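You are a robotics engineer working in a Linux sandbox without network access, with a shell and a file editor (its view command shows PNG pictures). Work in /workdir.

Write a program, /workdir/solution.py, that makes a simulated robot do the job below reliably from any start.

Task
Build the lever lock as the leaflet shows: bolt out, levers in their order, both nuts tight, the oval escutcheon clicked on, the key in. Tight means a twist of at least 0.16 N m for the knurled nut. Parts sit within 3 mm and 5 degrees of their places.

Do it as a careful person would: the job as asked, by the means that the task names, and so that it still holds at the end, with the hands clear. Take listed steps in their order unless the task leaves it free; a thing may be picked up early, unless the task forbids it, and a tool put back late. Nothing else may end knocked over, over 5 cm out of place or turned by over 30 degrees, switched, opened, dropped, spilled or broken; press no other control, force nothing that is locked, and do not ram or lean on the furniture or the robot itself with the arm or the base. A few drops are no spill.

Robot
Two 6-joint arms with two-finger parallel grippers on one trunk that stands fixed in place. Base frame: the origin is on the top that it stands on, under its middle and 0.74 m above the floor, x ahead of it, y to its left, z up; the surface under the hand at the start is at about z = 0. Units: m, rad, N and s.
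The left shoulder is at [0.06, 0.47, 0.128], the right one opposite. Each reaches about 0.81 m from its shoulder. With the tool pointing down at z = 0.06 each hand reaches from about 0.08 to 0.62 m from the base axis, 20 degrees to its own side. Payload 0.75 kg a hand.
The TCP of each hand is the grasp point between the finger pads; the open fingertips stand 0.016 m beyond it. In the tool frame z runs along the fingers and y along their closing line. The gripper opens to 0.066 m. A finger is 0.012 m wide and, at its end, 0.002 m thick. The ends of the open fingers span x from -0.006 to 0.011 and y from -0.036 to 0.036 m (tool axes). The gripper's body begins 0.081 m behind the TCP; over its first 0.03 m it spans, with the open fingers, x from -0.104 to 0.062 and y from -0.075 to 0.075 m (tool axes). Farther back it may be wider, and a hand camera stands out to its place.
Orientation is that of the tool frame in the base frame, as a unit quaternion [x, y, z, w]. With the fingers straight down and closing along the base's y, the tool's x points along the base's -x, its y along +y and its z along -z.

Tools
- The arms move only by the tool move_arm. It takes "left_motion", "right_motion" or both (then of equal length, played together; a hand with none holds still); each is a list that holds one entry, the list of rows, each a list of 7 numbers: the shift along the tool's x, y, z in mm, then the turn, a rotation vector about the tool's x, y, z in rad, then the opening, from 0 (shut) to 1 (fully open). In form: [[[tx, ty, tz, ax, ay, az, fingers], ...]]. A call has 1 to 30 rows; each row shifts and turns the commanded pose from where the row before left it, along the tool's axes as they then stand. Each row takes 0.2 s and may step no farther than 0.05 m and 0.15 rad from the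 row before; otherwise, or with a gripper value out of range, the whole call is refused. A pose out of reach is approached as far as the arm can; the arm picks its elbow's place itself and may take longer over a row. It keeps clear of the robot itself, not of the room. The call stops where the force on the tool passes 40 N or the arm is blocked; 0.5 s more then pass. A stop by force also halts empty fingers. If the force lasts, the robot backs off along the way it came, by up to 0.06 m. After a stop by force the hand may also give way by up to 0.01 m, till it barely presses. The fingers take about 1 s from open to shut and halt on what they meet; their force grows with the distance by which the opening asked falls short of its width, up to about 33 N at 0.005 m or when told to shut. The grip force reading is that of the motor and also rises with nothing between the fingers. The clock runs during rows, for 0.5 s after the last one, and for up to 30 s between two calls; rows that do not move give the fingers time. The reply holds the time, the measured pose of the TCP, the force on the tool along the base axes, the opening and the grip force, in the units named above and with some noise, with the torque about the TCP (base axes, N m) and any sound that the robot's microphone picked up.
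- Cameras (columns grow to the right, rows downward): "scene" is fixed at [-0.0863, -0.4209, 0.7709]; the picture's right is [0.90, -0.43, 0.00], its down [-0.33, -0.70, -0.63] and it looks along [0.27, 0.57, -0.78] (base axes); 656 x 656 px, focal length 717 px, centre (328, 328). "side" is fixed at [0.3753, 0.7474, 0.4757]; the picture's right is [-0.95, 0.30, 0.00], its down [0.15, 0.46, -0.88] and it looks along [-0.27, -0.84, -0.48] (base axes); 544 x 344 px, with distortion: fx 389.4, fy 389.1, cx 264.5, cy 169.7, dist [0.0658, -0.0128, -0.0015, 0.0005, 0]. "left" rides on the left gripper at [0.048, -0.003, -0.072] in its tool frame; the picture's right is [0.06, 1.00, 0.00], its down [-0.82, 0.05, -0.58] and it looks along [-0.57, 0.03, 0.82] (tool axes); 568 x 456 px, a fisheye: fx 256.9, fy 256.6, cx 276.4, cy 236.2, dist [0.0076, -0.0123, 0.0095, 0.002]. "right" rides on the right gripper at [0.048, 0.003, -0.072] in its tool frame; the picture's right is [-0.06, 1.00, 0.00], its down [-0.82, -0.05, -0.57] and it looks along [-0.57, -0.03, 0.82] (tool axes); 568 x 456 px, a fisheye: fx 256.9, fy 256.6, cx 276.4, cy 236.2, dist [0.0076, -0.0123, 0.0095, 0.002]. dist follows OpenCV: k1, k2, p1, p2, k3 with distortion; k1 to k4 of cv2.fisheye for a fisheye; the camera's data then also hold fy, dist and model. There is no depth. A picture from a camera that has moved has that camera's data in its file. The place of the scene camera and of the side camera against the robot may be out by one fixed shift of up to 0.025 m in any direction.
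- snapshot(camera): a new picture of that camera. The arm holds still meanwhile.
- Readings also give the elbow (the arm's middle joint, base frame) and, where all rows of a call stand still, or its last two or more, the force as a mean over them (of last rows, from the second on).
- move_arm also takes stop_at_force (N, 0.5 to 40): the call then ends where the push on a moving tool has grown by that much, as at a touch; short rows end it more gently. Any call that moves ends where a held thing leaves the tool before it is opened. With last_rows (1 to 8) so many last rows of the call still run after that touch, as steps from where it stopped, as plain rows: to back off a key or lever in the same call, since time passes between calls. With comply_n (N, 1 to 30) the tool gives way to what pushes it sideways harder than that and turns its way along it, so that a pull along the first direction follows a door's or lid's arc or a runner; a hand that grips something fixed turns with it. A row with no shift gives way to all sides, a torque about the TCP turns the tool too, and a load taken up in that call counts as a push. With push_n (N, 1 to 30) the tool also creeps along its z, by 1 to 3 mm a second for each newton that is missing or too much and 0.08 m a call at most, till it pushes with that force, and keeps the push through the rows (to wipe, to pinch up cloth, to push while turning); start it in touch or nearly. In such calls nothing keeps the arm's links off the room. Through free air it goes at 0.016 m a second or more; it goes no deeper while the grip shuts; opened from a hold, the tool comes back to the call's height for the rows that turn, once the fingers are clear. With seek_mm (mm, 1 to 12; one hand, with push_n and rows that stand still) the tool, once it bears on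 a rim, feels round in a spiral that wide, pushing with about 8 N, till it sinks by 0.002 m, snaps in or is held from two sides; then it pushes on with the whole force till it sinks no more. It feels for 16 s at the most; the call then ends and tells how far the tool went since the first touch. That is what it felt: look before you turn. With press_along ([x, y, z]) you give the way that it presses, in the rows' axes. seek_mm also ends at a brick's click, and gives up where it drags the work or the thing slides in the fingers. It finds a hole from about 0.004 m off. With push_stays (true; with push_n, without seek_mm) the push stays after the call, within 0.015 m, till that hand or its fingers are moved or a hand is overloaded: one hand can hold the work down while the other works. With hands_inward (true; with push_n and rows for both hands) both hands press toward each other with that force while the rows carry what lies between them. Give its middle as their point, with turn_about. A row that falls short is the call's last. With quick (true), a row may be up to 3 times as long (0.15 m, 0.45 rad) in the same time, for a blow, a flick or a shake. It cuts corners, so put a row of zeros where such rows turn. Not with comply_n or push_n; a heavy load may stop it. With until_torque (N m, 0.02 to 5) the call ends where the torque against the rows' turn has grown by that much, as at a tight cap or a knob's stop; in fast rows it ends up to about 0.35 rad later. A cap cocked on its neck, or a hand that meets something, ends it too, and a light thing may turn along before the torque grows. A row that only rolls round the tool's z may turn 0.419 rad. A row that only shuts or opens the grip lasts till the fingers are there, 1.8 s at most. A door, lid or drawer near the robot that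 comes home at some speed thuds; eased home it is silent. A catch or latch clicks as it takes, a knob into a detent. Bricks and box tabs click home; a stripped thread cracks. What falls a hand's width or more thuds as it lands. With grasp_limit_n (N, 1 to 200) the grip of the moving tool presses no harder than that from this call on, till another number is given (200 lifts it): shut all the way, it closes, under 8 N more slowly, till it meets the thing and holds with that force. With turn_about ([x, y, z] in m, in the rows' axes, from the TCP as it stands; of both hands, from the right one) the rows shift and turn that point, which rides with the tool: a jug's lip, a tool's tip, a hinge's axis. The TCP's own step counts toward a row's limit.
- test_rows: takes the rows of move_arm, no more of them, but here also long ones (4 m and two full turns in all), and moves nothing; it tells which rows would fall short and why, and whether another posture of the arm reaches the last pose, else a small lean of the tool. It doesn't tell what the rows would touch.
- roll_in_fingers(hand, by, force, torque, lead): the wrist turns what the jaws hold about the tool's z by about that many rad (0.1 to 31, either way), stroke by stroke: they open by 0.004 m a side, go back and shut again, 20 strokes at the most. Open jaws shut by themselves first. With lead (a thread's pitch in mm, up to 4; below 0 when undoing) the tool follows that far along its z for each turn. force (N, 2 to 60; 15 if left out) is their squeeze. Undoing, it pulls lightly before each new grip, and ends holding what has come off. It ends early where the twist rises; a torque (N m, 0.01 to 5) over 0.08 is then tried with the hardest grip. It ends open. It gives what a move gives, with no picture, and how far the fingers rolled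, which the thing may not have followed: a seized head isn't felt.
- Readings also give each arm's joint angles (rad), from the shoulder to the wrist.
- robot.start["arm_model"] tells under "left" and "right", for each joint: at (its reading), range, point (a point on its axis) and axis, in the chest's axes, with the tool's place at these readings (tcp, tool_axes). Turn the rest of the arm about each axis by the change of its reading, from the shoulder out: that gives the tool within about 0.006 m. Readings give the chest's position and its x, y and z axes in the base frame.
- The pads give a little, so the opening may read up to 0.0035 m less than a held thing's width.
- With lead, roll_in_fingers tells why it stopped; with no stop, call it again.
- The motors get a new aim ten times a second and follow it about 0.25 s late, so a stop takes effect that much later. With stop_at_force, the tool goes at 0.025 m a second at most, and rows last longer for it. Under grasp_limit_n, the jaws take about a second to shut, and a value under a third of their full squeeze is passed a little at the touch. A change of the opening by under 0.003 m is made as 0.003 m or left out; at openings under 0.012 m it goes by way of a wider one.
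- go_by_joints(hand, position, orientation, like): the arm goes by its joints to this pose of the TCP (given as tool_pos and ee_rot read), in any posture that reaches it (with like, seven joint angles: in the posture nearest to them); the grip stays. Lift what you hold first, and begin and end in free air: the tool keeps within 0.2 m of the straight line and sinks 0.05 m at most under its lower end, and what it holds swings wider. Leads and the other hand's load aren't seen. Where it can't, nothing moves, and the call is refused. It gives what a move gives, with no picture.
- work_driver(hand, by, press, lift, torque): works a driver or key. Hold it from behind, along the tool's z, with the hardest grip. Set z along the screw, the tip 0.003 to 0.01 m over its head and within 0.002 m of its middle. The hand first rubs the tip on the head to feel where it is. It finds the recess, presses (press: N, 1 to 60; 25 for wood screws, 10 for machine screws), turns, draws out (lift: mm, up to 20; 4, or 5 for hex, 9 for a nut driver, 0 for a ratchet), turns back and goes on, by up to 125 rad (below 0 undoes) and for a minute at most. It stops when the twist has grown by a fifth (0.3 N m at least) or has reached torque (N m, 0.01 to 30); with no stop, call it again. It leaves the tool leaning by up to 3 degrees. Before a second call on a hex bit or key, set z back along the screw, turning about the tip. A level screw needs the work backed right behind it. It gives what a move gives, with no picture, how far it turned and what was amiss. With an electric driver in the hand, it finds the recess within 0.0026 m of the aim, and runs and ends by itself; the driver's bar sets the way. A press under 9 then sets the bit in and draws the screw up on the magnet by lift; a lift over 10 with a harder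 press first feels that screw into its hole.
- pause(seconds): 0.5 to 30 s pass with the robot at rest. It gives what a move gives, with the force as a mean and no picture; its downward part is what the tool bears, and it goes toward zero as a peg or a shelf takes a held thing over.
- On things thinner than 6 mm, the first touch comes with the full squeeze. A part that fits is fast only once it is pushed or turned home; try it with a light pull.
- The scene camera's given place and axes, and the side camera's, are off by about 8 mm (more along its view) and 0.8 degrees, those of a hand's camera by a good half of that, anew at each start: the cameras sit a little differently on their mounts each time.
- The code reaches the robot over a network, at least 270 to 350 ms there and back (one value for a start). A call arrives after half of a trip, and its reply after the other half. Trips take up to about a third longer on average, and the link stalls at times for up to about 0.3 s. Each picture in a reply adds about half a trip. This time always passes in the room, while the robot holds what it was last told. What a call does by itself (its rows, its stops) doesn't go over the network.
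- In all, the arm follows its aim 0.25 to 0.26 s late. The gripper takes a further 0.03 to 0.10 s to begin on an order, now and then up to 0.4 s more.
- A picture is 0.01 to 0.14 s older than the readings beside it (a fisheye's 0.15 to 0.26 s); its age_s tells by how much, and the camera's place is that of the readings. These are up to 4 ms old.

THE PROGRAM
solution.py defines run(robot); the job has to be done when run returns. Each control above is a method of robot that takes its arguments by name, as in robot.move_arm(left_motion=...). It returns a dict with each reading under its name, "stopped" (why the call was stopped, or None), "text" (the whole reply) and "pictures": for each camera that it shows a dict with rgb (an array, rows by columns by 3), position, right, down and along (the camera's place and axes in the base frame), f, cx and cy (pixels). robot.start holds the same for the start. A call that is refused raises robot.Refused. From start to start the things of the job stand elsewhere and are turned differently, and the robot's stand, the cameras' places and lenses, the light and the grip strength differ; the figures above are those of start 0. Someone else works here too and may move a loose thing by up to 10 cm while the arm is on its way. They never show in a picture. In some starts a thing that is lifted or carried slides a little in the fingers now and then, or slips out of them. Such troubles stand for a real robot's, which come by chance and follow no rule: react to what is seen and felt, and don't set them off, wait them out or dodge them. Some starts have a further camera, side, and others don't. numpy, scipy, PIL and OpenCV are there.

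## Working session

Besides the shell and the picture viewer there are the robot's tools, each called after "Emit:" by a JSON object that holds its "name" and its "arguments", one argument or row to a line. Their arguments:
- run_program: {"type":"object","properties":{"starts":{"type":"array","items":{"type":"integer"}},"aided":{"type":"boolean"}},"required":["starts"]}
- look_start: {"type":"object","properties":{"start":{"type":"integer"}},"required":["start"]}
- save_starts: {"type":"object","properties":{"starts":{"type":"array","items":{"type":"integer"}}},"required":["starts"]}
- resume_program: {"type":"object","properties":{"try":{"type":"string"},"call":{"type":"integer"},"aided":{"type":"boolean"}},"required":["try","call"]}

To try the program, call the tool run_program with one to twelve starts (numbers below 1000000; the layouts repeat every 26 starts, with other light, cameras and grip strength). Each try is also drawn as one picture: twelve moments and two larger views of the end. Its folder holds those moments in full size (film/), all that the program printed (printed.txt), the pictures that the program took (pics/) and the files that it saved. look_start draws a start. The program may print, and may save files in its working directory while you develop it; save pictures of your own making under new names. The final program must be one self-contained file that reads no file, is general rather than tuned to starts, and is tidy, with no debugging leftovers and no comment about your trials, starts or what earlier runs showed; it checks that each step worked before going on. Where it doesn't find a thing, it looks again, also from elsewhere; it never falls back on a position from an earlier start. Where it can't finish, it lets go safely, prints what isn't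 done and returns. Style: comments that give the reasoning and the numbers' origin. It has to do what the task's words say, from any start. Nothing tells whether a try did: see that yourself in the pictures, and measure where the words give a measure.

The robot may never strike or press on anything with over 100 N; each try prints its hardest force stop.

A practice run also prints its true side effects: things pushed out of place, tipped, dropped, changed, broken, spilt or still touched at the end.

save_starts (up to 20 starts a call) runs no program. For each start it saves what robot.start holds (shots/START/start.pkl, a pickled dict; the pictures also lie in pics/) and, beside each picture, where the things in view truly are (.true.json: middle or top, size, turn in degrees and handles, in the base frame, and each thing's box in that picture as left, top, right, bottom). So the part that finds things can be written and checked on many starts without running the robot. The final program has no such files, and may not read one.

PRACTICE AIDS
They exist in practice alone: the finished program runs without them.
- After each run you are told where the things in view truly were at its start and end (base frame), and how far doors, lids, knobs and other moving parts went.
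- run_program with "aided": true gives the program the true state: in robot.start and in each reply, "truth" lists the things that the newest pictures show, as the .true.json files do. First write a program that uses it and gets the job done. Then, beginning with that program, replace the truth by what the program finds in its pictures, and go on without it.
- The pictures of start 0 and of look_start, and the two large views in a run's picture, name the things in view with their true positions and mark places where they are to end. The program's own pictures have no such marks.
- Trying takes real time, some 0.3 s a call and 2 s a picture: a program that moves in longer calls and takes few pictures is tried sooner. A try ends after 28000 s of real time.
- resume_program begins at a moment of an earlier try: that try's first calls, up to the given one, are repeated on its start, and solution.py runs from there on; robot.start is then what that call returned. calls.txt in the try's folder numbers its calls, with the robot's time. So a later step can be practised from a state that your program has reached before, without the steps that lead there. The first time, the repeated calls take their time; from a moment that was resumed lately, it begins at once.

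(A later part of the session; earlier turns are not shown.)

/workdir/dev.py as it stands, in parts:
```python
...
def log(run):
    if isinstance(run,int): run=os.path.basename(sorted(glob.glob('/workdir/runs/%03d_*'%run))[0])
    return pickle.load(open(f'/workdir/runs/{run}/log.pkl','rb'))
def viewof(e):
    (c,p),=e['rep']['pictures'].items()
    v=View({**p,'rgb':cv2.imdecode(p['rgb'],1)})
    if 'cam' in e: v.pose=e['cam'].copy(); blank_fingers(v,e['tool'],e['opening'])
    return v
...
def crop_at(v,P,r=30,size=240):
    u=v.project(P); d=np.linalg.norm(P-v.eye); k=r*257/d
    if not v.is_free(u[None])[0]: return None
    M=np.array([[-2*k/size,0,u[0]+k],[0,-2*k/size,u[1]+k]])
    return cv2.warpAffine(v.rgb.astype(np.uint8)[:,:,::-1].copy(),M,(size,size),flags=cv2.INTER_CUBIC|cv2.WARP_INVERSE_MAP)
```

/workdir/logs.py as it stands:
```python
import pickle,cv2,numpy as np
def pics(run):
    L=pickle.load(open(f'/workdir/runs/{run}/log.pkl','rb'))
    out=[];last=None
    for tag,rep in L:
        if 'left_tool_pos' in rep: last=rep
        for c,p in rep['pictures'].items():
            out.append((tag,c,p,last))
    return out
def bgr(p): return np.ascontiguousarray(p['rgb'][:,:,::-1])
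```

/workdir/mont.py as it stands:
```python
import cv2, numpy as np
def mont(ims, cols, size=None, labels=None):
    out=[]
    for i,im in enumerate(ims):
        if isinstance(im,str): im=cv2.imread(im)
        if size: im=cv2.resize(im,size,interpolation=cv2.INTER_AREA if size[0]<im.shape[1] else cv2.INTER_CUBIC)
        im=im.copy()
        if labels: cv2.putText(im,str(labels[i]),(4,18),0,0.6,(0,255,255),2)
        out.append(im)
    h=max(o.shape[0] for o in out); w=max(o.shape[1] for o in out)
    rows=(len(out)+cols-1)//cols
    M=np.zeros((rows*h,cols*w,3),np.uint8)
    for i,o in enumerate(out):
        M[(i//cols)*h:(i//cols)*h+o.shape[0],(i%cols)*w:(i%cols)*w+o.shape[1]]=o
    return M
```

```bash
cd /workdir && cut -c1-190 runs/015_start9/notes.txt | grep -v "  world" | sed -n '8,400p' | cut -c1-175 | head -150; grep TEXT runs/015_start9/notes.txt | cut -c1-900
```

```text
[12] move 185.8 miss [ 1.66 -0.53 -1.75] 0.41deg F [-0.8, -0.7, 0.8] open 54.1
[13]   cap 0.76 n428 d [-3.36  0.75  2.16 -0.18  0.59 -0.03] seat [  -8.36 -149.25  -22.34   -0.18    0.59   -0.03] | err [-3.3  0.8  2.2] yaw -0.0 tilt 0.6/0
[14] move 29.0 miss [ 1.32 -1.32  1.27] 0.36deg F [-0.3, -0.5, -0.7] open 54.1
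[15] move 2.3 miss [ 1.71 -0.46 -0.6 ] 0.27deg F [0.9, -1.1, 0.2] open 54.1
[16] move 1.9 miss [ 0.04  0.35 -2.58] 0.27deg F [0.2, -1.2, 0.8] open 54.1
[17] move 2.6 miss [-0.41  1.07 -1.59] 0.44deg F [-0.8, 2.1, -0.8] open 54.1
[18] move 2.0 miss [-0.1  -0.74 -1.  ] 0.36deg F [0.4, -2.5, -0.5] open 54.1
[19]   cap 0.73 n414 d [ 1.45  0.95 -1.2   0.23 -0.05  0.2 ] seat [  -6.92 -148.3   -23.55    0.05    0.54    0.17] | err [-1.8  1.7  0.9] yaw 0.2 tilt 0.5/0
[20] move 10.9 miss [0.57 0.36 0.7 ] 0.31deg F [0.8, -2.0, 0.1] open 54.1
[21] move 1.0 miss [0.07 0.21 0.35] 0.08deg F [0.5, -1.4, -0.2] open 54.1
[22] grip 0 -> 39.3 32.4
[23] move 19.6 miss [-0.85  2.06 -8.38] 0.94deg F [1.1, -2.0, -2.2] open 39.3
[24]   cap 0.74 n376 d [ 0.15  0.51 -0.12 -0.09  0.07 -0.01] seat [  -7.33 -146.12  -12.95    0.73    0.79    0.13] | err [-1.2  1.8  0.6] yaw 0.1 tilt 1.1/1
[25] move 150.2 miss [ 0.75 -1.5   1.71] 0.69deg F [0.7, -1.6, -1.7] open 39.3
[26]   cap 0.73 n376 d [ 0.03  0.02  0.02 -0.03  0.04  0.  ] seat [ 2.1  -1.41 21.5  -0.64  0.08 -0.06] | err [1.1 1.7 1. ] yaw -0.1 tilt 0.6/1
[27] move 6.9 miss [-0.76  1.35  1.7 ] 0.25deg F [-0.9, 1.3, -1.7] open 39.3
[28] move 2.3 miss [-0.   -0.59  0.67] 0.34deg F [0.6, -0.7, -1.6] open 39.3
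[29] move 0.9 miss [ 0.58 -0.95  0.53] 0.40deg F [1.2, -1.3, -1.7] open 39.3
[30] move 1.2 miss [-0.51  0.82  0.01] 0.18deg F [0.2, -0.5, -2.0] open 39.3
[31] move 1.0 miss [ 0.14  0.17 -1.27] 0.14deg F [0.8, -0.5, -1.9] open 39.3
[32]   cap 0.72 n376 d [ 0.   -0.   -0.01 -0.   -0.01 -0.  ] seat [ 0.2   0.51 13.84  0.1  -0.02  0.1 ] | err [1.2 1.5 0.3] yaw 0.1 tilt 0.1/1
[33] move 1.2 miss [ 0.23 -0.27 -0.15] 0.25deg F [0.6, -0.9, -2.2] open 39.3
[34] move 0.4 miss [-0.68  1.08 -0.06] 0.26deg F [-0.3, -0.6, -1.7] open 39.3
[35] move 1.3 miss [-0.49  0.77 -0.06] 0.19deg F [0.2, 0.8, -2.5] open 39.3
[36] move 0.9 miss [-0.39  0.77 -0.97] 0.32deg F [-0.2, 1.3, -3.4] open 39.3
[37] move 1.3 miss [-0.55 -0.23 -0.59] 0.18deg F [0.4, -1.4, -2.9] open 39.3
[38]   cap 0.73 n376 d [-0.   -0.01 -0.02  0.02 -0.03  0.01] seat [-0.59 -0.2  14.36 -0.    0.07  0.13] | err [0.4 1.8 0.9] yaw 0.1 tilt 0.1/0
[39] move 0.9 miss [-0.22 -0.85  0.57] 0.38deg F [-0.3, -1.0, -2.0] open 39.3
[40] move 1.0 miss [0.05 0.44 0.41] 0.28deg F [0.7, 0.0, -1.0] open 39.3
[41] move 0.6 miss [-0.36  0.16  0.29] 0.25deg F [-0.6, -0.1, -2.2] open 39.3
[42] move 0.5 miss [ 0.28 -0.9   0.11] 0.30deg F [1.6, -2.7, -1.6] open 39.3
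[43] move 0.9 miss [ 0.02  0.25 -0.31] 0.15deg F [1.3, -2.2, -1.4] open 39.3
[44]   cap 0.73 n376 d [-0.    0.02  0.   -0.01  0.04 -0.01] seat [ 0.03  0.33 14.71 -0.07  0.08  0.11] | err [1.  2.3 1.2] yaw 0.1 tilt 0.1/1
[45] move 9.7 miss [-0.2   1.53  0.17] 0.22deg F [0.2, 1.5, -1.8] open 39.3
[46]   cap 0.73 n376 d [ 0.02 -0.01 -0.01  0.01 -0.08  0.02] seat [ 0.04  1.59  5.21  0.17 -0.06  0.13] | err [1.  1.6 0.7] yaw 0.1 tilt 0.2/1
[47] move 5.4 miss [0.29 1.04 0.61] 0.25deg F [0.5, 0.9, -1.5] open 39.3
[48]   cap 0.73 n376 d [-0.01  0.01  0.03 -0.01  0.03 -0.01] seat [0.26 1.26 0.68 0.16 0.02 0.18] | err [1.3 2.2 1.2] yaw 0.2 tilt 0.2/1
[49] grip 40.8 -> 41.3 0.0
[50] move 35.0 miss [-0.26  1.66  0.53] 0.40deg F [0.1, 0.4, -0.5] open 41.3
[51] grip 66.0 -> 66.0 0.0
[52]   cap 0.73 n435 d [-0.17  0.95 -0.14 -0.15  0.43  0.18] seat [-0.17  0.95 -0.14 -0.15  0.43  0.18] | err [0.9 2.  1.4] yaw 0.2 tilt 0.5/0
[52] ===== nut
[52] take right 0.5 [  0.    0.   22.5   0.  180.    0. ] 39.4 [  -5. -105.    0.    0.    0.    0.] 12.4s
[54] move 319.7 miss [-2.93 -1.47  0.22] 1.01deg F [-0.6, 0.2, -1.0] open 66.0
[55] move 312.2 miss [ 1.89 -3.74 -3.49] 0.87deg F [-1.3, -0.2, -0.9] open 38.9
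[56]   nut 0.79 n87 d [-0.18  0.23  1.77 -0.49 -0.03  0.55] seat [ -55.05 -322.72  -24.23   -0.48    0.09  -27.45] | err [-0.   0.3  1.8] yaw 0.5 tilt 0.5/0
[57] move 28.1 miss [-0.87 -1.59 -0.67] 0.41deg F [-0.5, 1.2, 0.2] open 38.9
[58] move 1.9 miss [0.39 0.21 0.21] 0.28deg F [0.5, 0.5, 0.2] open 38.9
[59]   nut 0.87 n84 d [-0.52  0.24  0.84 -0.2  -0.3  -0.13] seat [ -55.39 -322.25  -23.39   -0.75   -0.16  -27.58] | err [-0.4  0.8  2.6] yaw 0.4 tilt 0.8/0
[60] move 11.2 miss [ 0.62  0.2  -0.14] 0.33deg F [-0.6, 0.4, 0.1] open 38.9
[61] move 0.7 miss [-0.1  -0.57 -0.89] 0.12deg F [0.0, -0.2, -0.8] open 38.9
[62] move 1.1 miss [ 0.21 -0.4   0.12] 0.08deg F [-0.8, -1.4, -0.2] open 38.9
[63] grip 0 -> 22.8 33.2
[64] move 19.8 miss [-1.6   0.03 -3.1 ] 0.57deg F [0.3, 1.0, -1.7] open 22.8
[65]   nut 0.78 n62 d [ 0.14  0.08 -0.16  0.03 -1.41  0.  ] seat [ -57.55 -321.77   -6.79   -1.38   -1.17  -27.09] | err [0.4 1.4 2.2] yaw 0.9 tilt 1.8/1
[66] move 168.3 miss [ 1.92 -0.62  1.28] 0.31deg F [-0.8, -1.1, 0.6] open 22.8
[67]   nut 0.84 n63 d [ 0.11 -0.1  -0.11 -0.23 -0.6  -0.13] seat [ -42.38 -154.85  -12.54   -0.78   -0.53   -0.25] | err [1.6 0.3 2.5] yaw 0.7 tilt 0.9/2
[68] move 10.1 miss [0.3  1.33 0.14] 0.36deg F [0.1, 0.7, -0.1] open 22.8
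[69] move 1.4 miss [-0.64 -0.52  0.92] 0.31deg F [-2.3, -4.1, 0.0] open 22.8
[70] move 1.2 miss [-0.34  1.3   0.58] 0.30deg F [-0.1, 0.2, -0.1] open 22.8
[71] move 1.5 miss [-0.12  0.53 -0.86] 0.26deg F [2.2, 2.7, 1.7] open 22.8
[72] move 1.0 miss [-1.   -2.33 -0.68] 0.70deg F [-1.8, -3.9, 0.2] open 22.8
[73] move 5.0 miss [0.72 1.73 4.07] 0.50deg F [-2.2, -3.4, 2.4] open 22.8
[74] grip 33.4 -> 33.7 0.0
[75] move 35.0 miss [-0.14 -0.6  -5.77] 0.46deg F [-1.1, -1.4, -1.6] open 33.7
[76] grip 66.0 -> 65.7 0.0
[77]   nut 0.80 n87 d [ 0.89  1.67  1.9   0.26 -0.18 -0.48] seat [ -45.11 -152.33  -24.1     0.26   -0.18   -0.48] | err [1.9 0.6 1.9] yaw 0.5 tilt 0.3/0
[77] take left 7.8 [  0.    0.   22.5   0.  180.    0. ] 39.4 None 0.6s
[79] move 470.7 miss [-1.8  -1.91 -4.9 ] 2.09deg F [1.1, 0.1, 0.4] open 65.7
[81] move 423.6 miss [ 5.53  3.39 -5.29] 1.12deg F [0.7, -0.9, -0.9] open 38.9
[82]   nut 0.76 n87 d [ 1.21 -1.04 -0.25 -0.76 -0.32  0.44] seat [ -46.66 -152.02  -24.36   -0.36    1.16 -150.03] | err [0.4 0.9 1.6] yaw -149.0 tilt 0.9/0
[83] move 30.2 miss [-0.87 -0.3  -1.31] 0.28deg F [0.5, -1.7, -0.2] open 38.9
[84] move 1.6 miss [-0.06  1.   -2.62] 0.27deg F [0.3, 0.0, 0.6] open 38.9
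[85] move 2.8 miss [-0.48  0.43 -2.16] 0.18deg F [0.9, -1.0, -0.8] open 38.9
[86] move 2.3 miss [-0.01  1.35 -0.96] 0.46deg F [-0.6, 0.6, 0.0] open 38.9
[87] move 1.7 miss [ 0.51  0.11 -0.75] 0.07deg F [1.0, -0.2, -0.1] open 38.9
[88]   nut 0.80 n87 d [-0.63  0.16 -0.27 -0.83 -1.04  0.05] seat [ -46.04 -151.84  -24.63   -2.01    1.88 -149.96] | err [1.2 1.  1.4] yaw -149.0 tilt 2.0/0
[89] move 10.4 miss [-1.07  0.77 -1.25] 0.37deg F [-1.2, 2.6, -1.4] open 38.9
[90] move 1.8 miss [ 1.59 -3.27  1.62] 0.72deg F [0.3, -1.2, -0.5] open 38.9
[91] move 4.0 miss [-1.27  1.38 -1.06] 0.37deg F [0.1, 0.7, -0.4] open 38.9
[92] move 2.2 miss [ 0.12 -0.19  0.7 ] 0.11deg F [-0.1, 0.6, -0.3] open 38.9
[93] grip 0 -> 21.5 32.8
[94] move 19.1 miss [ 0.1   0.09 -2.85] 0.11deg F [0.9, -1.0, -1.1] open 21.5
[95]   nut 0.74 n61 d [ 1.3  -0.04  0.04 -0.4   0.13 -0.36] seat [ -46.77 -153.12   -8.65   -2.01    2.5  -150.31] | err [1.5 0.7 1.3] yaw -159.3 tilt 2.4/3
[96] move 162.6 miss [ 0.39 -1.42  2.22] 0.62deg F [0.8, -1.5, -1.3] open 21.5
[97]   nut 0.85 n61 d [ 0.03 -0.03 -0.27 -0.31 -0.01 -0.2 ] seat [   0.32   -0.6    20.13   -0.26   -0.21 -150.38] | err [1.3 0.4 0.1] yaw -160.4 tilt 0.2/2
[98] move 7.2 miss [-0.97  1.18 -0.1 ] 0.19deg F [-0.2, 1.5, -1.4] open 21.5
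[99] move 1.5 miss [ 0.83 -1.22  0.01] 0.33deg F [1.0, -1.6, -0.4] open 21.5
[100] move 1.5 miss [0.19 0.47 0.18] 0.12deg F [0.6, -0.3, -0.8] open 21.5
[101] move 0.5 miss [0.31 0.96 0.1 ] 0.09deg F [0.4, -1.3, -0.8] open 21.5
[102] move 1.0 miss [-0.08  0.13  0.23] 0.17deg F [0.2, 0.4, 0.7] open 21.5
[103]   nut 0.87 n61 d [ 0.   -0.01 -0.12 -0.08  0.39 -0.08] seat [   0.15    0.06   13.09    0.62    0.26 -150.16] | err [1.1 1.  0.1] yaw -160.2 tilt 0.5/2
[104] move 5.1 miss [-0.28 -0.73  1.88] 0.21deg F [-0.2, -0.4, 3.7] open 21.1
[105]   nut 0.85 n60 d [-0.02  0.05  0.    0.51 -0.08 -0.05] seat [  -0.39   -0.68    9.81   -0.02   -0.68 -150.3 ] | err [ 1.6  1.4 -0.2] yaw -160.3 tilt 0.5/1
[107] move 3.4 miss [ 0.39  0.51 -0.36] 0.25deg F [0.1, 0.7, -0.3] open 21.1
[108]   nut 0.77 n61 d [ 0.09 -0.    0.02  0.06 -0.95 -0.38] seat [   0.29    0.78    5.9    -1.42   -0.13 -150.48] | err [ 1.4  0.8 -0.1] yaw -160.5 tilt 1.0/0
[109] TEXT time_s: 282.8 | left_tool_pos: [0.2998, 0.1828, 0.0665] | left_ee_rot: [0.944, 0.327, -0.036, 0.016] | left_wrist_force: [0.2, 0.0, -0.1] | left_mean force: [0.42, 
[109] tool [ -2.53  -1.44  27.47  -2.19 179.28   0.46]
[110]   nut 0.78 n85 d [-1.45 -1.06  0.51  0.61 -0.88 -0.24] seat [   0.73    1.64    4.49   -0.93   -1.11 -150.23] | err [1.8 1.8 0.5] yaw 19.8 tilt 1.1/0
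[110] [([0.301, 0.179, 0.049], 100.0, 0), ([0.416, -0.117, 0.007], -161.0, 0)]
[111] TEXT time_s: 311.1 | left_tool_pos: [0.2999, 0.1844, 0.0651] | left_ee_rot: [0.94, 0.339, -0.037, 0.012] | left_wrist_force: [0.0, 0.0, -0.6] | left_mean force: [0.31, -
[111] tool [ -3.27  -2.84  26.35  -4.16 179.31  -0.16]
[112]   nut 0.75 n85 d [-0.88 -1.13  0.36 -0.06 -1.55  0.  ] seat [   0.2     1.42    3.01   -2.04   -0.47 -149.98] | err [1.4 0.5 0. ] yaw 19.0 tilt 1.5/0
[112] [([0.301, 0.18, 0.048], 101.0, 0), ([0.416, -0.117, 0.007], -161.0, 0)]
[113] TEXT time_s: 339.8 | left_tool_pos: [0.2993, 0.182, 0.0653] | left_ee_rot: [0.935, 0.353, -0.04, 0.011] | left_wrist_force: [-0.3, 0.0, -0.3] | left_mean force: [-0.12, 
[113] tool [ -1.68  -1.07  26.51  -7.03 178.89  -0.27]
[114]   nut 0.79 n84 d [-1.58 -1.15 -0.26  0.47  1.93 -0.14] seat [   0.8     1.78    2.57    2.69    0.07 -150.12] | err [0.6 0.7 0.6] yaw 16.9 tilt 2.0/0
[114] [([0.302, 0.18, 0.047], 103.0, 0), ([0.416, -0.117, 0.007], -161.0, 0)]
[115] TEXT time_s: 390.2 | left_tool_pos: [0.2998, 0.1818, 0.064] | left_ee_rot: [0.787, 0.616, -0.04, 0.0] | left_wrist_force: [-1.2, 2.1, 0.1] | left_mean force: [-1.55, 1.0
[115] tool [ -1.96  -0.43  25.29 -60.18 168.8   -0.5 ]
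[116]   nut 0.76 n85 d [-1.31 -0.34 -0.06  0.39 -0.56 -0.06] seat [   0.96    0.95    1.36   -0.59   -0.71 -150.06] | err [1.  1.  0.4] yaw -17.1 tilt 0.7/0
[116] [([0.302, 0.179, 0.046], 137.0, 0), ([0.416, -0.117, 0.007], -161.0, 0)]
[117] STOPPED roll_in_fingers the twist at the wrist rose to the torque asked for
[117] TEXT time_s: 475.8 | left_tool_pos: [0.2996, 0.1763, 0.06] | left_ee_rot: [0.702, 0.711, -0.043, -0.003] | left_wrist_force: [0.3, -1.7, 0.1] | left_mean force: [0.42, -
[117] tool [  1.45   3.85  21.09 -80.83 159.56  -0.61]
[118]   nut 0.71 n87 d [-0.84 -1.11  1.93 -0.45 -0.31  0.11] seat [   0.18    1.38   -0.85   -0.57    0.48 -149.89] | err [0.2 1.4 0.2] yaw -75.9 tilt 0.5/0
[118] [([0.302, 0.179, 0.044], -164.0, 0), ([0.416, -0.117, 0.007], -161.0, 0)]
[119] move 35.0 miss [-1.04  0.76 -1.57] 0.41deg F [-0.1, -0.1, -1.1] open 65.7
[120] grip 66.0 -> 65.7 0.1
[121] ===== esc
[121] take left 8.5 [  3.15   0.    14.5    0.   180.    -0.  ] 49 None 0.1s
[122] move 235.8 miss [ 3.16  0.73 -4.66] 0.82deg F [0.9, -1.3, 0.4] open 48.8
[123]   escutcheon 0.69 n185 d [-1.87 -0.13 -0.43  0.17  0.08 -0.13] seat [ -89.63 -141.03  -26.93    0.19   -0.07  -90.13] | err [-0.1  1.9 -0.4] yaw 179.9 tilt 0.2/0
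[124] move 28.9 miss [ 0.36 -0.72  1.71] 0.14deg F [0.6, 0.7, -0.4] open 48.8
[125] move 1.9 miss [-0.32  1.38 -1.97] 0.29deg F [0.5, 2.1, -0.6] open 48.8
[126] move 2.4 miss [ 0.37  0.66 -0.25] 0.26deg F [-1.0, 1.2, -0.6] open 48.8
[127]   escutcheon 0.66 n180 d [ 0.15 -0.06  0.28 -0.29 -0.19  0.06] seat [ -89.69 -141.18  -26.65   -0.18    0.01  -90.06] | err [-0.2  1.7 -0.1] yaw 179.9 tilt 0.2/0
[128] move 11.6 miss [ 0.16 -0.15  0.37] 0.36deg F [-0.4, 0.6, 0.4] open 48.8
[129] grip 0 -> 31.7 32.1
[130] move 19.5 miss [-0.55  0.2  -2.67] 0.15deg F [0.8, -2.1, -0.7] open 31.7
[131]   escutcheon 0.67 n159 d [-0.25  0.88  0.82 -2.84 -0.22  0.66] seat [ -90.08 -140.46   -8.9    -2.83    2.26  -89.52] | err [-0.5  1.4  0.6] yaw -179.6 tilt 3.3/0
[133] move 172.1 miss [-3.07  1.65  1.03] 0.68deg F [-1.5, 1.9, -0.5] open 31.7
[134]   escutcheon 0.58 n160 d [-0.08 -0.03 -0.19 -1.27 -0.61  0.59] seat [-3.72  1.71 10.61 -1.3   0.11  0.41] | err [-0.2  1.6 -0.9] yaw -178.6 tilt 1.3/3
[135] move 6.3 miss [-0.13 -0.19  0.32] 0.11deg F [-0.1, 1.4, 0.4] open 31.7
[136]   escutcheon 0.62 n159 d [ 0.04  0.04  0.22  0.02  0.81 -0.19] seat [-0.26 -0.55  6.81 -0.17  0.93 -0.12] | err [ 0.3  1.4 -0.7] yaw -179.1 tilt 0.9/4
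[137] move 0.9 miss [1.11 0.01 0.03] 0.15deg F [0.7, -0.3, -0.2] open 31.7
[138] move 1.1 miss [-0.56 -0.18 -0.06] 0.11deg F [-0.2, -1.6, 0.4] open 31.7
[139] move 0.6 miss [ 0.69 -0.91  0.15] 0.31deg F [1.0, -0.3, -1.6] open 31.7
[140] move 1.2 miss [-0.25  0.19  0.27] 0.10deg F [-0.7, 1.4, -0.6] open 31.7
[141]   escutcheon 0.61 n158 d [ 0.11 -0.   -0.03 -0.66  0.46 -0.02] seat [-0.25  0.9   6.04 -0.64  0.47 -0.01] | err [ 0.3  1.8 -0.5] yaw -179.0 tilt 0.8/4
[142] move 1.1 miss [ 0.52  1.33 -0.3 ] 0.30deg F [0.5, 0.7, -0.5] open 31.7
[143] move 1.5 miss [-1.16 -1.18 -0.43] 0.15deg F [-1.0, -0.3, 1.1] open 31.7
[144] move 1.7 miss [ 0.49  0.62 -0.11] 0.18deg F [-0.5, 0.9, -1.4] open 31.7
[145] move 0.8 miss [-1.12 -0.03  0.15] 0.29deg F [-0.3, 1.7, -0.2] open 31.7
[146] move 1.1 miss [0.16 0.06 0.34] 0.28deg F [-0.4, 1.9, -0.6] open 31.7
[147]   escutcheon 0.62 n158 d [-0.01  0.04  0.11 -0.88  0.44  0.28] seat [ 0.71 -0.87  6.86 -1.1   0.53  0.44] | err [0.2 2.1 0.4] yaw -178.6 tilt 1.2/5
[148] move 1.3 miss [ 1.46 -0.44  0.16] 0.34deg F [-1.4, 1.8, -0.6] open 31.7
[149] move 1.5 miss [ 1.4  -0.27 -0.5 ] 0.23deg F [0.8, -1.1, -0.2] open 31.7
[150] move 1.5 miss [-1.43  0.52 -0.44] 0.39deg F [-0.3, 1.2, -0.7] open 31.7
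[151] move 1.6 miss [-0.39 -0.64 -0.42] 0.10deg F [0.5, -0.6, -0.8] open 31.7
[109] TEXT time_s: 282.8 | left_tool_pos: [0.2998, 0.1828, 0.0665] | left_ee_rot: [0.944, 0.327, -0.036, 0.016] | left_wrist_force: [0.2, 0.0, -0.1] | left_mean force: [0.42, -0.84, -0.7] | left_torque: [-0.04, 0.01, 0.08] | left_opening: 0.0347 | left_finger_force: 0.0 | left_joint angles: [0.834, 0.18, 0.0, 1.904, 0.089, 1.059, -1.684] | left_elbow: [0.1352, 0.3868, 0.413] | right_tool_pos: [0.3316, -0.422, 0.1971] | right_ee_rot: [0.012, 0.998, 0.053, 0.022] | right_wrist_force: [-0.6, -0.2, -0.9] | right_mean force: [0.17, 0.06, 0.01] | right_torque: [0.03, 0.0, 0.02] | right_opening: 0.0657 | right_finger_force: 0.0 | right_joint angles: [0.103, -0.305, 0.0, 1.998, 0.101, 1.396, 0.112] | right_elbow: [0.0269, -0.4731, 0.432] | chest p
[111] TEXT time_s: 311.1 | left_tool_pos: [0.2999, 0.1844, 0.0651] | left_ee_rot: [0.94, 0.339, -0.037, 0.012] | left_wrist_force: [0.0, 0.0, -0.6] | left_mean force: [0.31, -0.54, -1.03] | left_torque: [-0.06, 0.0, 0.05] | left_opening: 0.0347 | left_finger_force: 0.1 | left_joint angles: [0.831, 0.182, 0.0, 1.904, 0.086, 1.061, -1.662] | left_elbow: [0.136, 0.3868, 0.4119] | right_tool_pos: [0.3316, -0.422, 0.1971] | right_ee_rot: [0.012, 0.998, 0.053, 0.022] | right_wrist_force: [0.8, -1.1, 0.4] | right_mean force: [0.0, 0.03, -0.09] | right_torque: [0.0, -0.02, -0.02] | right_opening: 0.0657 | right_finger_force: 0.0 | right_joint angles: [0.103, -0.305, 0.0, 1.998, 0.101, 1.396, 0.112] | right_elbow: [0.0269, -0.4731, 0.432] | chest p
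[113] TEXT time_s: 339.8 | left_tool_pos: [0.2993, 0.182, 0.0653] | left_ee_rot: [0.935, 0.353, -0.04, 0.011] | left_wrist_force: [-0.3, 0.0, -0.3] | left_mean force: [-0.12, -0.16, -0.09] | left_torque: [0.0, 0.01, 0.07] | left_opening: 0.0347 | left_finger_force: 0.1 | left_joint angles: [0.834, 0.188, 0.0, 1.897, 0.093, 1.066, -1.632] | left_elbow: [0.137, 0.385, 0.4121] | right_tool_pos: [0.3316, -0.422, 0.1972] | right_ee_rot: [0.012, 0.998, 0.053, 0.022] | right_wrist_force: [-0.7, 0.2, 0.0] | right_mean force: [0.02, 0.15, -0.01] | right_torque: [0.02, -0.01, 0.03] | right_opening: 0.0657 | right_finger_force: 0.1 | right_joint angles: [0.103, -0.305, 0.0, 1.998, 0.101, 1.396, 0.112] | right_elbow: [0.0269, -0.4731, 0.432] | chest p
[115] TEXT time_s: 390.2 | left_tool_pos: [0.2998, 0.1818, 0.064] | left_ee_rot: [0.787, 0.616, -0.04, 0.0] | left_wrist_force: [-1.2, 2.1, 0.1] | left_mean force: [-1.55, 1.01, -0.14] | left_torque: [-0.03, -0.04, 0.04] | left_opening: 0.0347 | left_finger_force: 0.0 | left_joint angles: [0.834, 0.19, 0.0, 1.897, 0.091, 1.061, -1.025] | left_elbow: [0.1371, 0.3849, 0.4111] | right_tool_pos: [0.3316, -0.422, 0.1972] | right_ee_rot: [0.012, 0.998, 0.053, 0.022] | right_wrist_force: [0.6, -1.0, -0.8] | right_mean force: [-0.09, -0.02, -0.05] | right_torque: [0.06, -0.01, 0.01] | right_opening: 0.0657 | right_finger_force: 0.1 | right_joint angles: [0.103, -0.305, 0.0, 1.998, 0.101, 1.396, 0.112] | right_elbow: [0.0269, -0.4731, 0.432] | ches
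[117] TEXT time_s: 475.8 | left_tool_pos: [0.2996, 0.1763, 0.06] | left_ee_rot: [0.702, 0.711, -0.043, -0.003] | left_wrist_force: [0.3, -1.7, 0.1] | left_mean force: [0.42, -0.56, 0.18] | left_torque: [-0.01, 0.07, -0.03] | left_opening: 0.0657 | left_finger_force: 0.0 | left_joint angles: [0.841, 0.206, 0.0, 1.89, 0.099, 1.049, -0.768] | left_elbow: [0.1398, 0.3809, 0.41] | right_tool_pos: [0.3316, -0.422, 0.1972] | right_ee_rot: [0.012, 0.998, 0.053, 0.022] | right_wrist_force: [-0.7, -0.3, 0.5] | right_mean force: [-0.07, -0.04, -0.17] | right_torque: [-0.05, -0.01, -0.01] | right_opening: 0.0657 | right_finger_force: 0.1 | right_joint angles: [0.103, -0.305, 0.0, 1.998, 0.101, 1.396, 0.112] | right_elbow: [0.0269, -0.4731, 0.432] | ch
[167] TEXT time_s: 568.9 | left_tool_pos: [0.2472, 0.1369, 0.0698] | left_ee_rot: [-0.063, 0.998, -0.02, -0.021] | left_wrist_force: [-0.1, 0.9, 8.9] | left_mean force: [-0.55, 1.86, 7.32] | left_torque: [0.07, 0.02, -0.05] | left_opening: 0.0195 | left_finger_force: 0.0 | left_joint angles: [1.028, 0.188, 0.0, 1.878, 0.066, 1.059, 1.122] | left_elbow: [0.119, 0.3722, 0.4121] | right_tool_pos: [0.3316, -0.422, 0.1972] | right_ee_rot: [0.013, 0.998, 0.053, 0.022] | right_wrist_force: [0.7, 0.4, 0.9] | right_mean force: [0.01, -0.23, -0.03] | right_torque: [-0.06, -0.02, 0.02] | right_opening: 0.0657 | right_finger_force: 0.0 | right_joint angles: [0.103, -0.305, 0.0, 1.998, 0.101, 1.396, 0.112] | right_elbow: [0.0269, -0.4731, 0.432] | left
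[168] TEXT time_s: 571.4 | left_tool_pos: [0.2473, 0.1365, 0.0696] | left_ee_rot: [-0.063, 0.998, -0.022, -0.02] | left_wrist_force: [-0.6, 4.0, 14.8] | left_mean force: [-1.08, 2.65, 12.15] | left_torque: [0.24, 0.15, -0.01] | left_opening: 0.0201 | left_finger_force: 1.8 | left_joint angles: [1.03, 0.187, 0.0, 1.88, 0.066, 1.056, 1.122] | left_elbow: [0.119, 0.3722, 0.4121] | right_tool_pos: [0.3316, -0.422, 0.1972] | right_ee_rot: [0.013, 0.998, 0.053, 0.022] | right_wrist_force: [0.5, -0.5, -0.4] | right_mean force: [-0.04, -0.19, -0.04] | right_torque: [0.01, -0.01, 0.02] | right_opening: 0.0657 | right_finger_force: 0.0 | right_joint angles: [0.103, -0.305, 0.0, 1.998, 0.101, 1.396, 0.112] | right_elbow: [0.0269, -0.4731, 0.432] | le
[169] TEXT time_s: 573.9 | left_tool_pos: [0.2472, 0.1367, 0.0691] | left_ee_rot: [-0.063, 0.998, -0.023, -0.019] | left_wrist_force: [-2.5, 6.2, 17.9] | left_mean force: [-2.04, 5.54, 18.22] | left_torque: [0.44, 0.22, 0.0] | left_opening: 0.0205 | left_finger_force: 3.2 | left_joint angles: [1.03, 0.187, 0.0, 1.881, 0.066, 1.052, 1.122] | left_elbow: [0.119, 0.3722, 0.4121] | right_tool_pos: [0.3316, -0.422, 0.1972] | right_ee_rot: [0.013, 0.998, 0.053, 0.022] | right_wrist_force: [0.0, -0.4, -0.5] | right_mean force: [-0.03, 0.1, 0.06] | right_torque: [0.0, 0.02, -0.02] | right_opening: 0.0657 | right_finger_force: 0.2 | right_joint angles: [0.103, -0.305, 0.0, 1.998, 0.101, 1.396, 0.112] | right_elbow: [0.0269, -0.4731, 0.432] | left j
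[170] TEXT time_s: 576.4 | left_tool_pos: [0.2474, 0.1365, 0.0691] | left_ee_rot: [-0.063, 0.998, -0.024, -0.019] | left_wrist_force: [-3.1, 7.4, 25.5] | left_mean force: [-3.07, 7.62, 24.47] | left_torque: [0.51, 0.28, -0.01] | left_opening: 0.0205 | left_finger_force: 4.1 | left_joint angles: [1.03, 0.187, 0.0, 1.883, 0.066, 1.047, 1.122] | left_elbow: [0.119, 0.3722, 0.4121] | right_tool_pos: [0.3316, -0.422, 0.1972] | right_ee_rot: [0.013, 0.998, 0.053, 0.022] | right_wrist_force: [0.0, 0.0, 0.2] | right_mean force: [-0.1, 0.16, 0.01] | right_torque: [0.0, 0.04, -0.04] | right_opening: 0.0657 | right_finger_force: 0.1 | right_joint angles: [0.103, -0.305, 0.0, 1.998, 0.101, 1.396, 0.112] | right_elbow: [0.0269, -0.4731, 0.432] | left j
```

View /workdir/runs/015_start9/film.png

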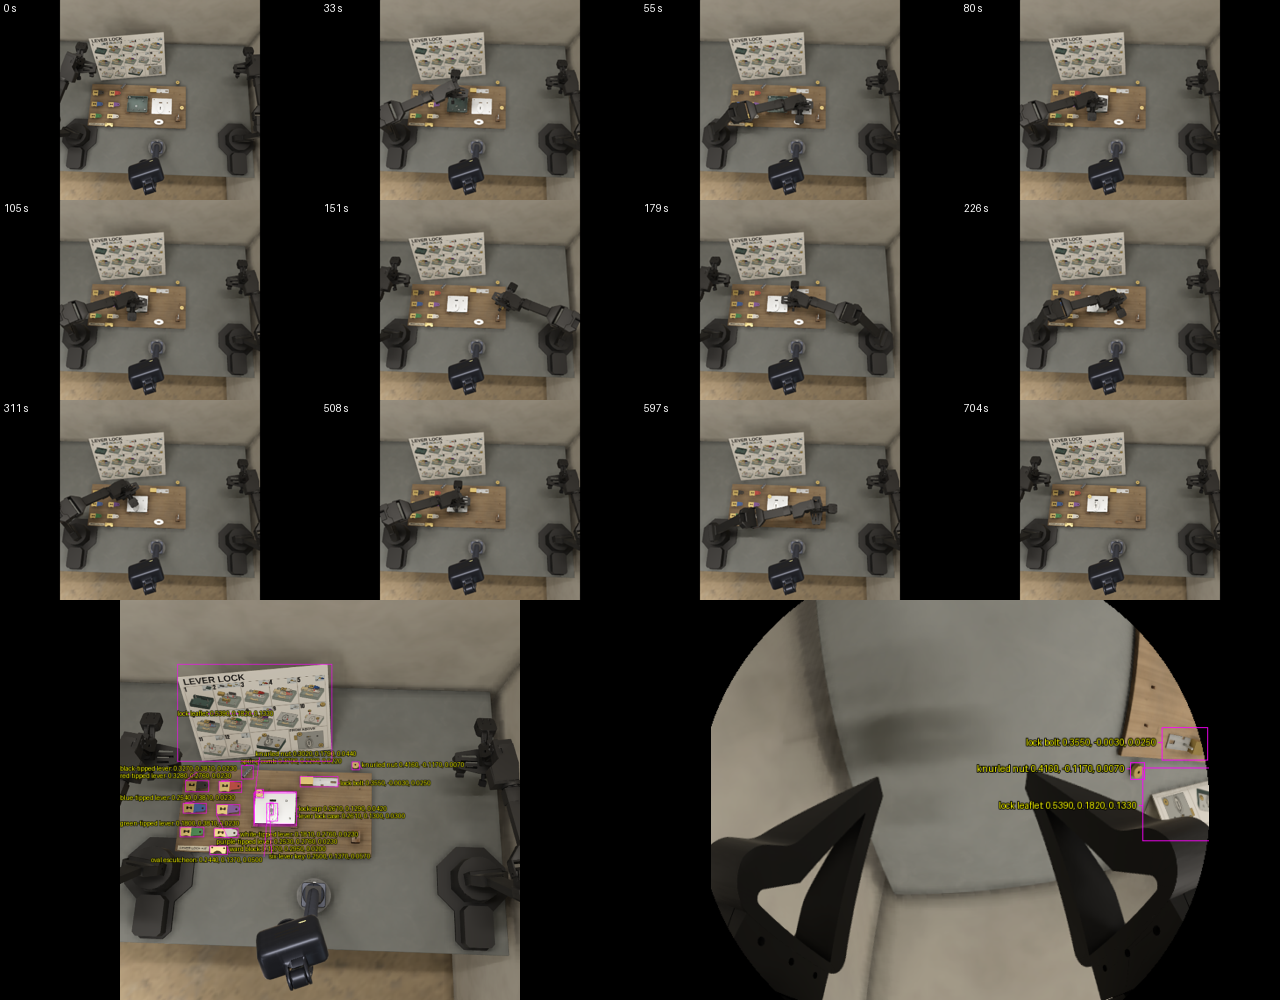

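```bash
cd /workdir && cat > t.py <<'E'
from dev import *
for r in ('015_start9','015_start11','015_start12'):
    L=log(r); print(r)
    for i,e in enumerate(L):
        if e['kind']=='roll_in_fingers' or 'push_n' in e['args']:
            rep=e['rep']
            extra={k:v for k,v in rep.items() if not k.startswith(('left_','right_','chest','text','pictures','truth')) }
            lines=[l for l in rep['text'].split('\n') if not l.startswith(('left_','right_','chest','time_s'))]
            print(i+1,e['args'].get('by',e['args'].get('push_n')),rep['time_s'],np.array(rep['left_tool_pos'])*1000,rep['left_joint angles'][6],lines, list(extra) if i<112 and r[-1]=='9' else '')
E
python3 t.py; for s in 9 11 12; do grep -E "knurled|\[\(\[" runs/015_start$s/notes.txt | cut -c1-60; done; cat runs/015_start9/printed.txt | tail -5; ls runs/015_start9
```

```text
015_start9
109 3.14 282.8 [299.8 182.8  66.5] -1.684 ['fingers rolled: 3.142', 'strokes: 2'] ['stopped', 'time_s', 'fingers rolled', 'strokes']
111 6.28 311.1 [299.9 184.4  65.1] -1.662 ['fingers rolled: 6.283', 'strokes: 3'] ['stopped', 'time_s', 'fingers rolled', 'strokes']
113 6.28 339.8 [299.3 182.   65.3] -1.632 ['fingers rolled: 6.283', 'strokes: 3'] 
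115 12 390.2 [299.8 181.8  64. ] -1.025 ['fingers rolled: 12.008', 'strokes: 5'] 
117 12 475.8 [299.6 176.3  60. ] -0.768 ['fingers rolled: 11.711', 'strokes: 8', 'stopped: the twist at the wrist rose to the torque asked for'] 
167 6 568.9 [247.2 136.9  69.8] 1.122 ["left joints allow a turn about the tool's z of: [4.189, -1.92]"] 
168 12 571.4 [247.3 136.5  69.6] 1.122 ["left joints allow a turn about the tool's z of: [4.189, -1.92]"] 
169 18 573.9 [247.2 136.7  69.1] 1.122 ["left joints allow a turn about the tool's z of: [4.189, -1.92]", 'heard: snap'] 
170 24 576.4 [247.4 136.5  69.1] 1.122 ["left joints allow a turn about the tool's z of: [4.189, -1.92]"] 
015_start11
86 3.14 235.0 [252.1 132.6  65.6] -1.552 ['fingers rolled: 3.142', 'strokes: 2'] 
88 6.28 262.9 [253.3 131.6  65. ] -1.525 ['fingers rolled: 6.283', 'strokes: 3'] 
90 6.28 291.8 [252.  132.   62.9] -1.503 ['fingers rolled: 6.283', 'strokes: 3'] 
92 12 341.6 [251.4 131.8  61. ] -0.911 ['fingers rolled: 12.008', 'strokes: 5'] 
94 12 400.8 [251.8 132.   56.8] 0.302 ['fingers rolled: 11.362', 'strokes: 7', 'stopped: the twist at the wrist rose to the torque asked for'] 
150 6 514.6 [199.2  87.6  66.8] 1.22 ["left joints allow a turn about the tool's z of: [4.189, -1.745]"] 
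151 12 517.0 [199.2  87.5  66.6] 1.22 ["left joints allow a turn about the tool's z of: [4.189, -1.745]"] 
152 18 519.5 [199.2  87.3  66.6] 1.22 ["left joints allow a turn about the tool's z of: [4.189, -1.745]"] 
153 24 522.0 [199.4  87.2  66.7] 1.22 ["left joints allow a turn about the tool's z of: [4.189, -1.745]"] 
015_start12
119 3.14 315.6 [298.  167.4  69.6] -1.758 ['fingers rolled: 3.142', 'strokes: 2'] 
121 6.28 344.1 [297.4 171.6  67.1] -1.74 ['fingers rolled: 6.283', 'strokes: 3'] 
123 6.28 372.1 [298.5 170.4  68.1] -1.71 ['fingers rolled: 6.283', 'strokes: 3'] 
125 12 430.6 [297.9 172.9  64.2] -1.133 ['fingers rolled: 12.008', 'strokes: 7'] 
127 12 506.1 [296.3 170.9  62.7] -0.058 ['fingers rolled: 11.38', 'strokes: 8', 'stopped: the twist at the wrist rose to the torque asked for'] 
185 6 633.9 [242.1 126.5  69.6] 1.044 ["left joints allow a turn about the tool's z of: [4.014, -1.92]"] 
186 12 636.4 [242.1 126.2  69.1] 1.044 ["left joints allow a turn about the tool's z of: [4.014, -1.92]"] 
187 18 638.8 [242.1 126.4  68.6] 1.044 ["left joints allow a turn about the tool's z of: [4.014, -1.92]", 'heard: snap'] 
188 24 641.3 [242.2 126.   68.6] 1.044 ["left joints allow a turn about the tool's z of: [4.014, -1.92]"] 
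[110] [([0.301, 0.179, 0.049], 100.0, 0), ([0.416, -0.117, 0
[112] [([0.301, 0.18, 0.048], 101.0, 0), ([0.416, -0.117, 0.
[114] [([0.302, 0.18, 0.047], 103.0, 0), ([0.416, -0.117, 0.
[116] [([0.302, 0.179, 0.046], 137.0, 0), ([0.416, -0.117, 0
[118] [([0.302, 0.179, 0.044], -164.0, 0), ([0.416, -0.117, 
[87] [([0.252, 0.129, 0.049], -118.0, 0), ([0.316, -0.162, 0
[89] [([0.252, 0.128, 0.048], -120.0, 0), ([0.316, -0.162, 0
[91] [([0.252, 0.13, 0.047], -122.0, 0), ([0.316, -0.162, 0.
[93] [([0.251, 0.13, 0.046], -89.0, 0), ([0.316, -0.162, 0.0
[95] [([0.253, 0.13, 0.044], -21.0, 0), ([0.316, -0.162, 0.0
[120] [([0.303, 0.179, 0.049], -127.0, 0), ([0.296, -0.166, 
[122] [([0.302, 0.18, 0.048], -125.0, 0), ([0.296, -0.166, 0
[124] [([0.302, 0.179, 0.047], -124.0, 0), ([0.296, -0.166, 
[126] [([0.302, 0.18, 0.046], -136.0, 0), ([0.296, -0.166, 0
[128] [([0.301, 0.179, 0.044], -30.0, 0), ([0.296, -0.166, 0
calls 230 secs 917
calls.txt
film
film.png
log.pkl
notes.txt
pics
printed.txt
solution.py
```

```bash
cd /workdir && for s in 9 11 12; do echo == $s; awk '/===== esc/{f=1} f' runs/015_start$s/notes.txt | grep -E "escutcheon|key|tool|take" | grep -v TEXT | sed -E 's/ n[0-9]+ d / /; s/  +/ /g' | cut -c1-150 | awk 'NR<4|| /tool/ || /take/ || NR%3==0'; done
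```

```text
== 9
[121] take left 8.5 [ 3.15 0. 14.5 0. 180. -0. ] 49 None 0.1s
[123] escutcheon 0.69 [-1.87 -0.13 -0.43 0.17 0.08 -0.13] seat [ -89.63 -141.03 -26.93 0.19 -0.07 -90.13] | err [-0.1 1.9 -0.4] yaw 179.9 tilt 0.2/0
[127] escutcheon 0.66 [ 0.15 -0.06 0.28 -0.29 -0.19 0.06] seat [ -89.69 -141.18 -26.65 -0.18 0.01 -90.06] | err [-0.2 1.7 -0.1] yaw 179.9 tilt 0.2/0
[136] escutcheon 0.62 [ 0.04 0.04 0.22 0.02 0.81 -0.19] seat [-0.26 -0.55 6.81 -0.17 0.93 -0.12] | err [ 0.3 1.4 -0.7] yaw -179.1 tilt 0.9/4
[153] escutcheon 0.65 [ 0.12 0.01 -0.05 -0.92 -0.01 0.12] seat [-0.83 -0.04 6.04 -0.93 0.14 0.08] | err [ 0.7 1.9 -0.5] yaw -178.9 tilt 0.9/6
[167] tool [-1.91 -3.62 -1.07 0.93 -0.54 -0.22]
[168] tool [-1.98 -4.04 -0.88 1.07 -0.65 -0.17]
[169] tool [-1.87 -3.85 -0.38 1.11 -0.68 -0.17]
[170] tool [-2.04 -4.07 -0.38 1.3 -0.78 -0.18]
[176] take left 12.1 [ 0. 0.32 83.37 119.27 119.27 -15.7 ] 44 None 0.3s
[190] key 0.51 [ 0.45 2.58 -0.16 1.67 -0.12 -0.29] seat [ -65.96 -257.72 27.29 -0.15 -1.79 0.56] | err [-0.3 -0.6 -0.7] yaw 0.6 tilt 1.8/2
[204] key 0.57 [-0.08 -0.59 0.01 -0.47 0.01 0.28] seat [-1.25 -0.68 40.91 -0.6 0.26 0.37] | err [-0.1 -0.2 -2.1] yaw -0.6 tilt 0.7/1
[218] key 0.51 [ 0.76 0.63 -0.2 0.64 -0.55 -0.35] seat [ 0.63 -1.53 31.24 0.5 -0.49 -0.24] | err [ 0.3 0.1 -2.8] yaw -0.2 tilt 0.7/1
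[225] key 0.52 [-0.26 0.36 -0.12 0.36 0.23 0. ] seat [-0.52 -2.05 -0.28 0.02 0.08 0.01] | err [-0.5 -0.1 -1.3] yaw 0.0 tilt 0.1/1
== 11
[98] take left 8.6 [ 3.15 0. 14.5 0. 180. -0. ] 49 None 0.1s
[100] escutcheon 0.63 [ 0.23 -0.2 -0.95 -0.04 0.23 0.1 ] seat [ -89.7 -143.13 -27.45 0.15 0.21 -89.9 ] | err [-0.2 -0.2 -0.9] yaw -179.9 tilt 0.2/0
[106] escutcheon 0.65 [-0.08 -0.19 -0.18 -0.66 -0.38 0.16] seat [ -89.89 -143.06 -27.63 -0.67 0.43 -89.74] | err [-0.4 -0.2 -1.1] yaw -179.7 tilt 0.7/
[123] escutcheon 0.57 [ 0.12 0.01 -0.62 2.35 -1.08 -1.04] seat [ 0.38 -1.95 6.17 1.43 4.29 178.97] | err [-1.1 0. -0.3] yaw 179.0 tilt 2.9/1
[137] escutcheon 0.56 [ 0.03 -0.01 0.16 0.59 0.46 -0.31] seat [ -0.64 1.32 5.13 -0.49 0.64 179.63] | err [-1.2 0.2 -0.4] yaw 178.6 tilt 0.5/5
[150] tool [-0.35 -3.13 -1.27 0.96 -0.21 -0.1 ]
[151] tool [-0.35 -3.23 -1.06 1.17 -0.2 -0.18]
[152] tool [-0.35 -3.43 -1.06 1.48 -0.31 -0.17]
[153] tool [-0.55 -3.53 -1.16 1.69 -0.39 -0.19]
[159] escutcheon 0.54 [ 0.21 -0.31 -0.35 -3.75 0.17 -0.05] seat [ 0.21 -0.31 -0.35 -3.75 0.17 -0.05] | err [-0.3 -0.3 -0.9] yaw -0.0 tilt 3.8/0
[159] take left 12.4 [ 0. 3.77 82.83 110.4 110.4 -29.58] 44 None 0.3s
[162] key 0.35 [ 0.7 -0.53 -0.56 0.31 -1.53 1.1 ] seat [ -67.3 -258.53 -3.56 0.31 -1.53 1.1 ] | err [-0.4 -0.8 -0.6] yaw 1.1 tilt 1.6/2
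[175] key 0.43 [ 0.02 1.17 -1.16 2.18 0.07 -2.02] seat [-0.87 1.97 48.01 1.22 0.22 -1.92] | err [-0.7 -2.9 -1. ] yaw 1.1 tilt 1.2/1
[193] key 0.42 [-0.23 1.19 0.21 0.77 0.31 -1.91] seat [ 1.02 1.22 40.64 0.78 0.04 -1.95] | err [-1. -2.4 -0.4] yaw -2.0 tilt 0.8/1
[204] key 0.46 [-0.15 -0.99 -0.26 -0.62 -0.04 1.44] seat [ 1.25 -4.96 36.65 -1.97 -0.56 1.65] | err [-1.2 -2.5 -0.4] yaw -1.3 tilt 2.1/3
[215] key 0.42 [-0.17 0.6 0.26 0.65 0.24 -0.37] seat [-0.01 -0.19 40.42 0.38 0.15 -0.35] | err [-0.9 -2.5 -1.6] yaw -0.3 tilt 0.4/5
[221] key 0.36 [-0.17 0.91 -0.43 0.65 -0.08 -1.53] seat [-0.47 -0.88 2.2 0.44 -0.41 -1.98] | err [-0.8 -2.2 -0.8] yaw -2.0 tilt 0.6/5
[229] key 0.40 [ 0.72 0.56 -0.36 0.63 -0.93 0.9 ] seat [ 0.13 -0.96 40.1 -0.15 -1.2 0.39] | err [-0.7 -2.9 -0.9] yaw -0.6 tilt 1.2/6
[243] key 0.46 [-0.38 0.89 0.74 0.46 0.81 -0.76] seat [ 0.2 2.05 29.14 0.84 0.65 -0.84] | err [-0.3 -1.6 0.1] yaw -0.8 tilt 1.1/5
[252] key 0.48 [-0.2 0.9 0. 0.87 0.05 -1.28] seat [-0.57 1.38 18.96 1.13 0. -1.41] | err [-0.6 -1.4 -0. ] yaw -2.4 tilt 1.1/3
== 12
[131] take left 8.4 [ 3.15 0. 14.5 0. 180. -0. ] 49 None 0.1s
[133] escutcheon 0.68 [-0.85 0.02 0.67 -0.65 -0.1 -0.05] seat [ -89.48 -142.05 -25.83 -0.59 0.44 -90.04] | err [0. 0.9 0.7] yaw 180.0 tilt 0.7/0
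[135] escutcheon 0.65 [-0.04 -0.01 0.16 -3.04 0.13 1.1 ] seat [ -89.49 -142. -25.67 -2.86 2.93 -88.92] | err [0.1 0.9 0.8] yaw -179.0 tilt 3.7/0
[152] escutcheon 0.63 [-0.14 -0.04 0.19 2.05 0.15 -0.26] seat [ 0.81 -0.8 7.35 -0.25 3.39 179.42] | err [ 0.3 0.2 -0.1] yaw 178.5 tilt 2.2/1
[167] escutcheon 0.62 [-0.03 -0.02 0.03 -0.47 0.45 -0.53] seat [ 0.29 -0.12 6.27 -0.84 -0.76 179.1 ] | err [0.8 0.8 0.8] yaw 178.1 tilt 0.7/5
[175] escutcheon 0.61 [-0.01 0.03 -0.02 0.39 -0.07 -0.01] seat [ 0.16 -1.75 5.82 -0.03 -1.55 -179.99] | err [0.7 1.2 0.3] yaw 178.0 tilt 1.0/4
[185] tool [-0.48 -1.8 -1.15 0.54 -0.36 0.03]
[186] tool [-0.48 -2.09 -0.62 0.69 -0.44 0.04]
[187] tool [-0.47 -1.88 -0.11 0.75 -0.47 0.03]
[188] tool [-0.57 -2.28 -0.06 0.99 -0.6 0.04]
[194] escutcheon 0.58 [-0.31 -0.08 0.01 -2.63 1.19 0.32] seat [-0.31 -0.08 0.01 -2.63 1.19 0.32] | err [ 0.2 -0.1 0.5] yaw 0.3 tilt 2.9/0
[194] take left 11.7 [ 0. 0.32 83.37 119.27 119.27 -15.7 ] 44 None 0.3s
[197] key 0.52 [ 0.68 -4.08 -0.53 -2.19 -1.61 1.04] seat [ -67.32 -262.08 -3.53 -2.19 -1.61 1.04] | err [-0.5 -2.5 -0.6] yaw 1.0 tilt 2.7/2
[212] key 0.48 [-0.29 -0.22 0.32 -0.57 0.28 0.51] seat [-1.75 -0.65 50.51 -1.51 0.59 0.02] | err [-0.3 0.5 0.5] yaw 1.0 tilt 1.6/3
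[230] key 0.49 [-0.33 0.03 -0.51 0.49 0.28 0.06] seat [-1.6 2.13 38.64 0.83 0.18 0.02] | err [-0.5 -1.5 -1.4] yaw 0.0 tilt 0.8/1
[241] key 0.45 [-0.11 0.75 -0.34 0.63 -0. -1.02] seat [-1.07 0.74 27.24 0.9 0.16 -1.42] | err [-1. -0.9 -1.8] yaw -1.4 tilt 0.9/2
[248] key 0.45 [ 0.18 -0.35 0.36 -0.63 -0.17 -0.07] seat [-0.05 -2.47 -0.75 -0.83 -0.08 -0.38] | err [-0.1 -1.9 -0.8] yaw 0.6 tilt 0.8/1
```

```bash
cd /workdir && cat > t.py <<'E'
from dev import *
ims=[]
for r,idx in (('015_start11',(106,137,146,148,159)),('015_start9',(153,165,176))):
    L=log(r); have=[i+1 for i,e in enumerate(L) if 'cam' in e and e['tag']=='esc']; print(have)
    for i in idx:
        i=min(have,key=lambda h:abs(h-i)); e=L[i-1]; v=viewof(e)
        P=e['parts'][12][:3,3] if e['parts'][12] is not None else None
        if e.get('fits'): P=e['fits'][-1][1][:3,3]
        c=crop_at(v,P+(0,0,0),45,340)
        if c is None:
            v.free[:]=1; c=crop_at(v,P,45,340)
        cv2.putText(c,str(i),(5,15),0,.5,(0,0,255)); ims.append(c)
cv2.imwrite('v/a.png',mont(ims,4))
E
python3 t.py
```

```text
[100, 106, 114, 117, 123, 129, 135, 137, 141, 144, 159]
[123, 127, 131, 134, 136, 141, 147, 153, 155, 159, 161, 176]
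```

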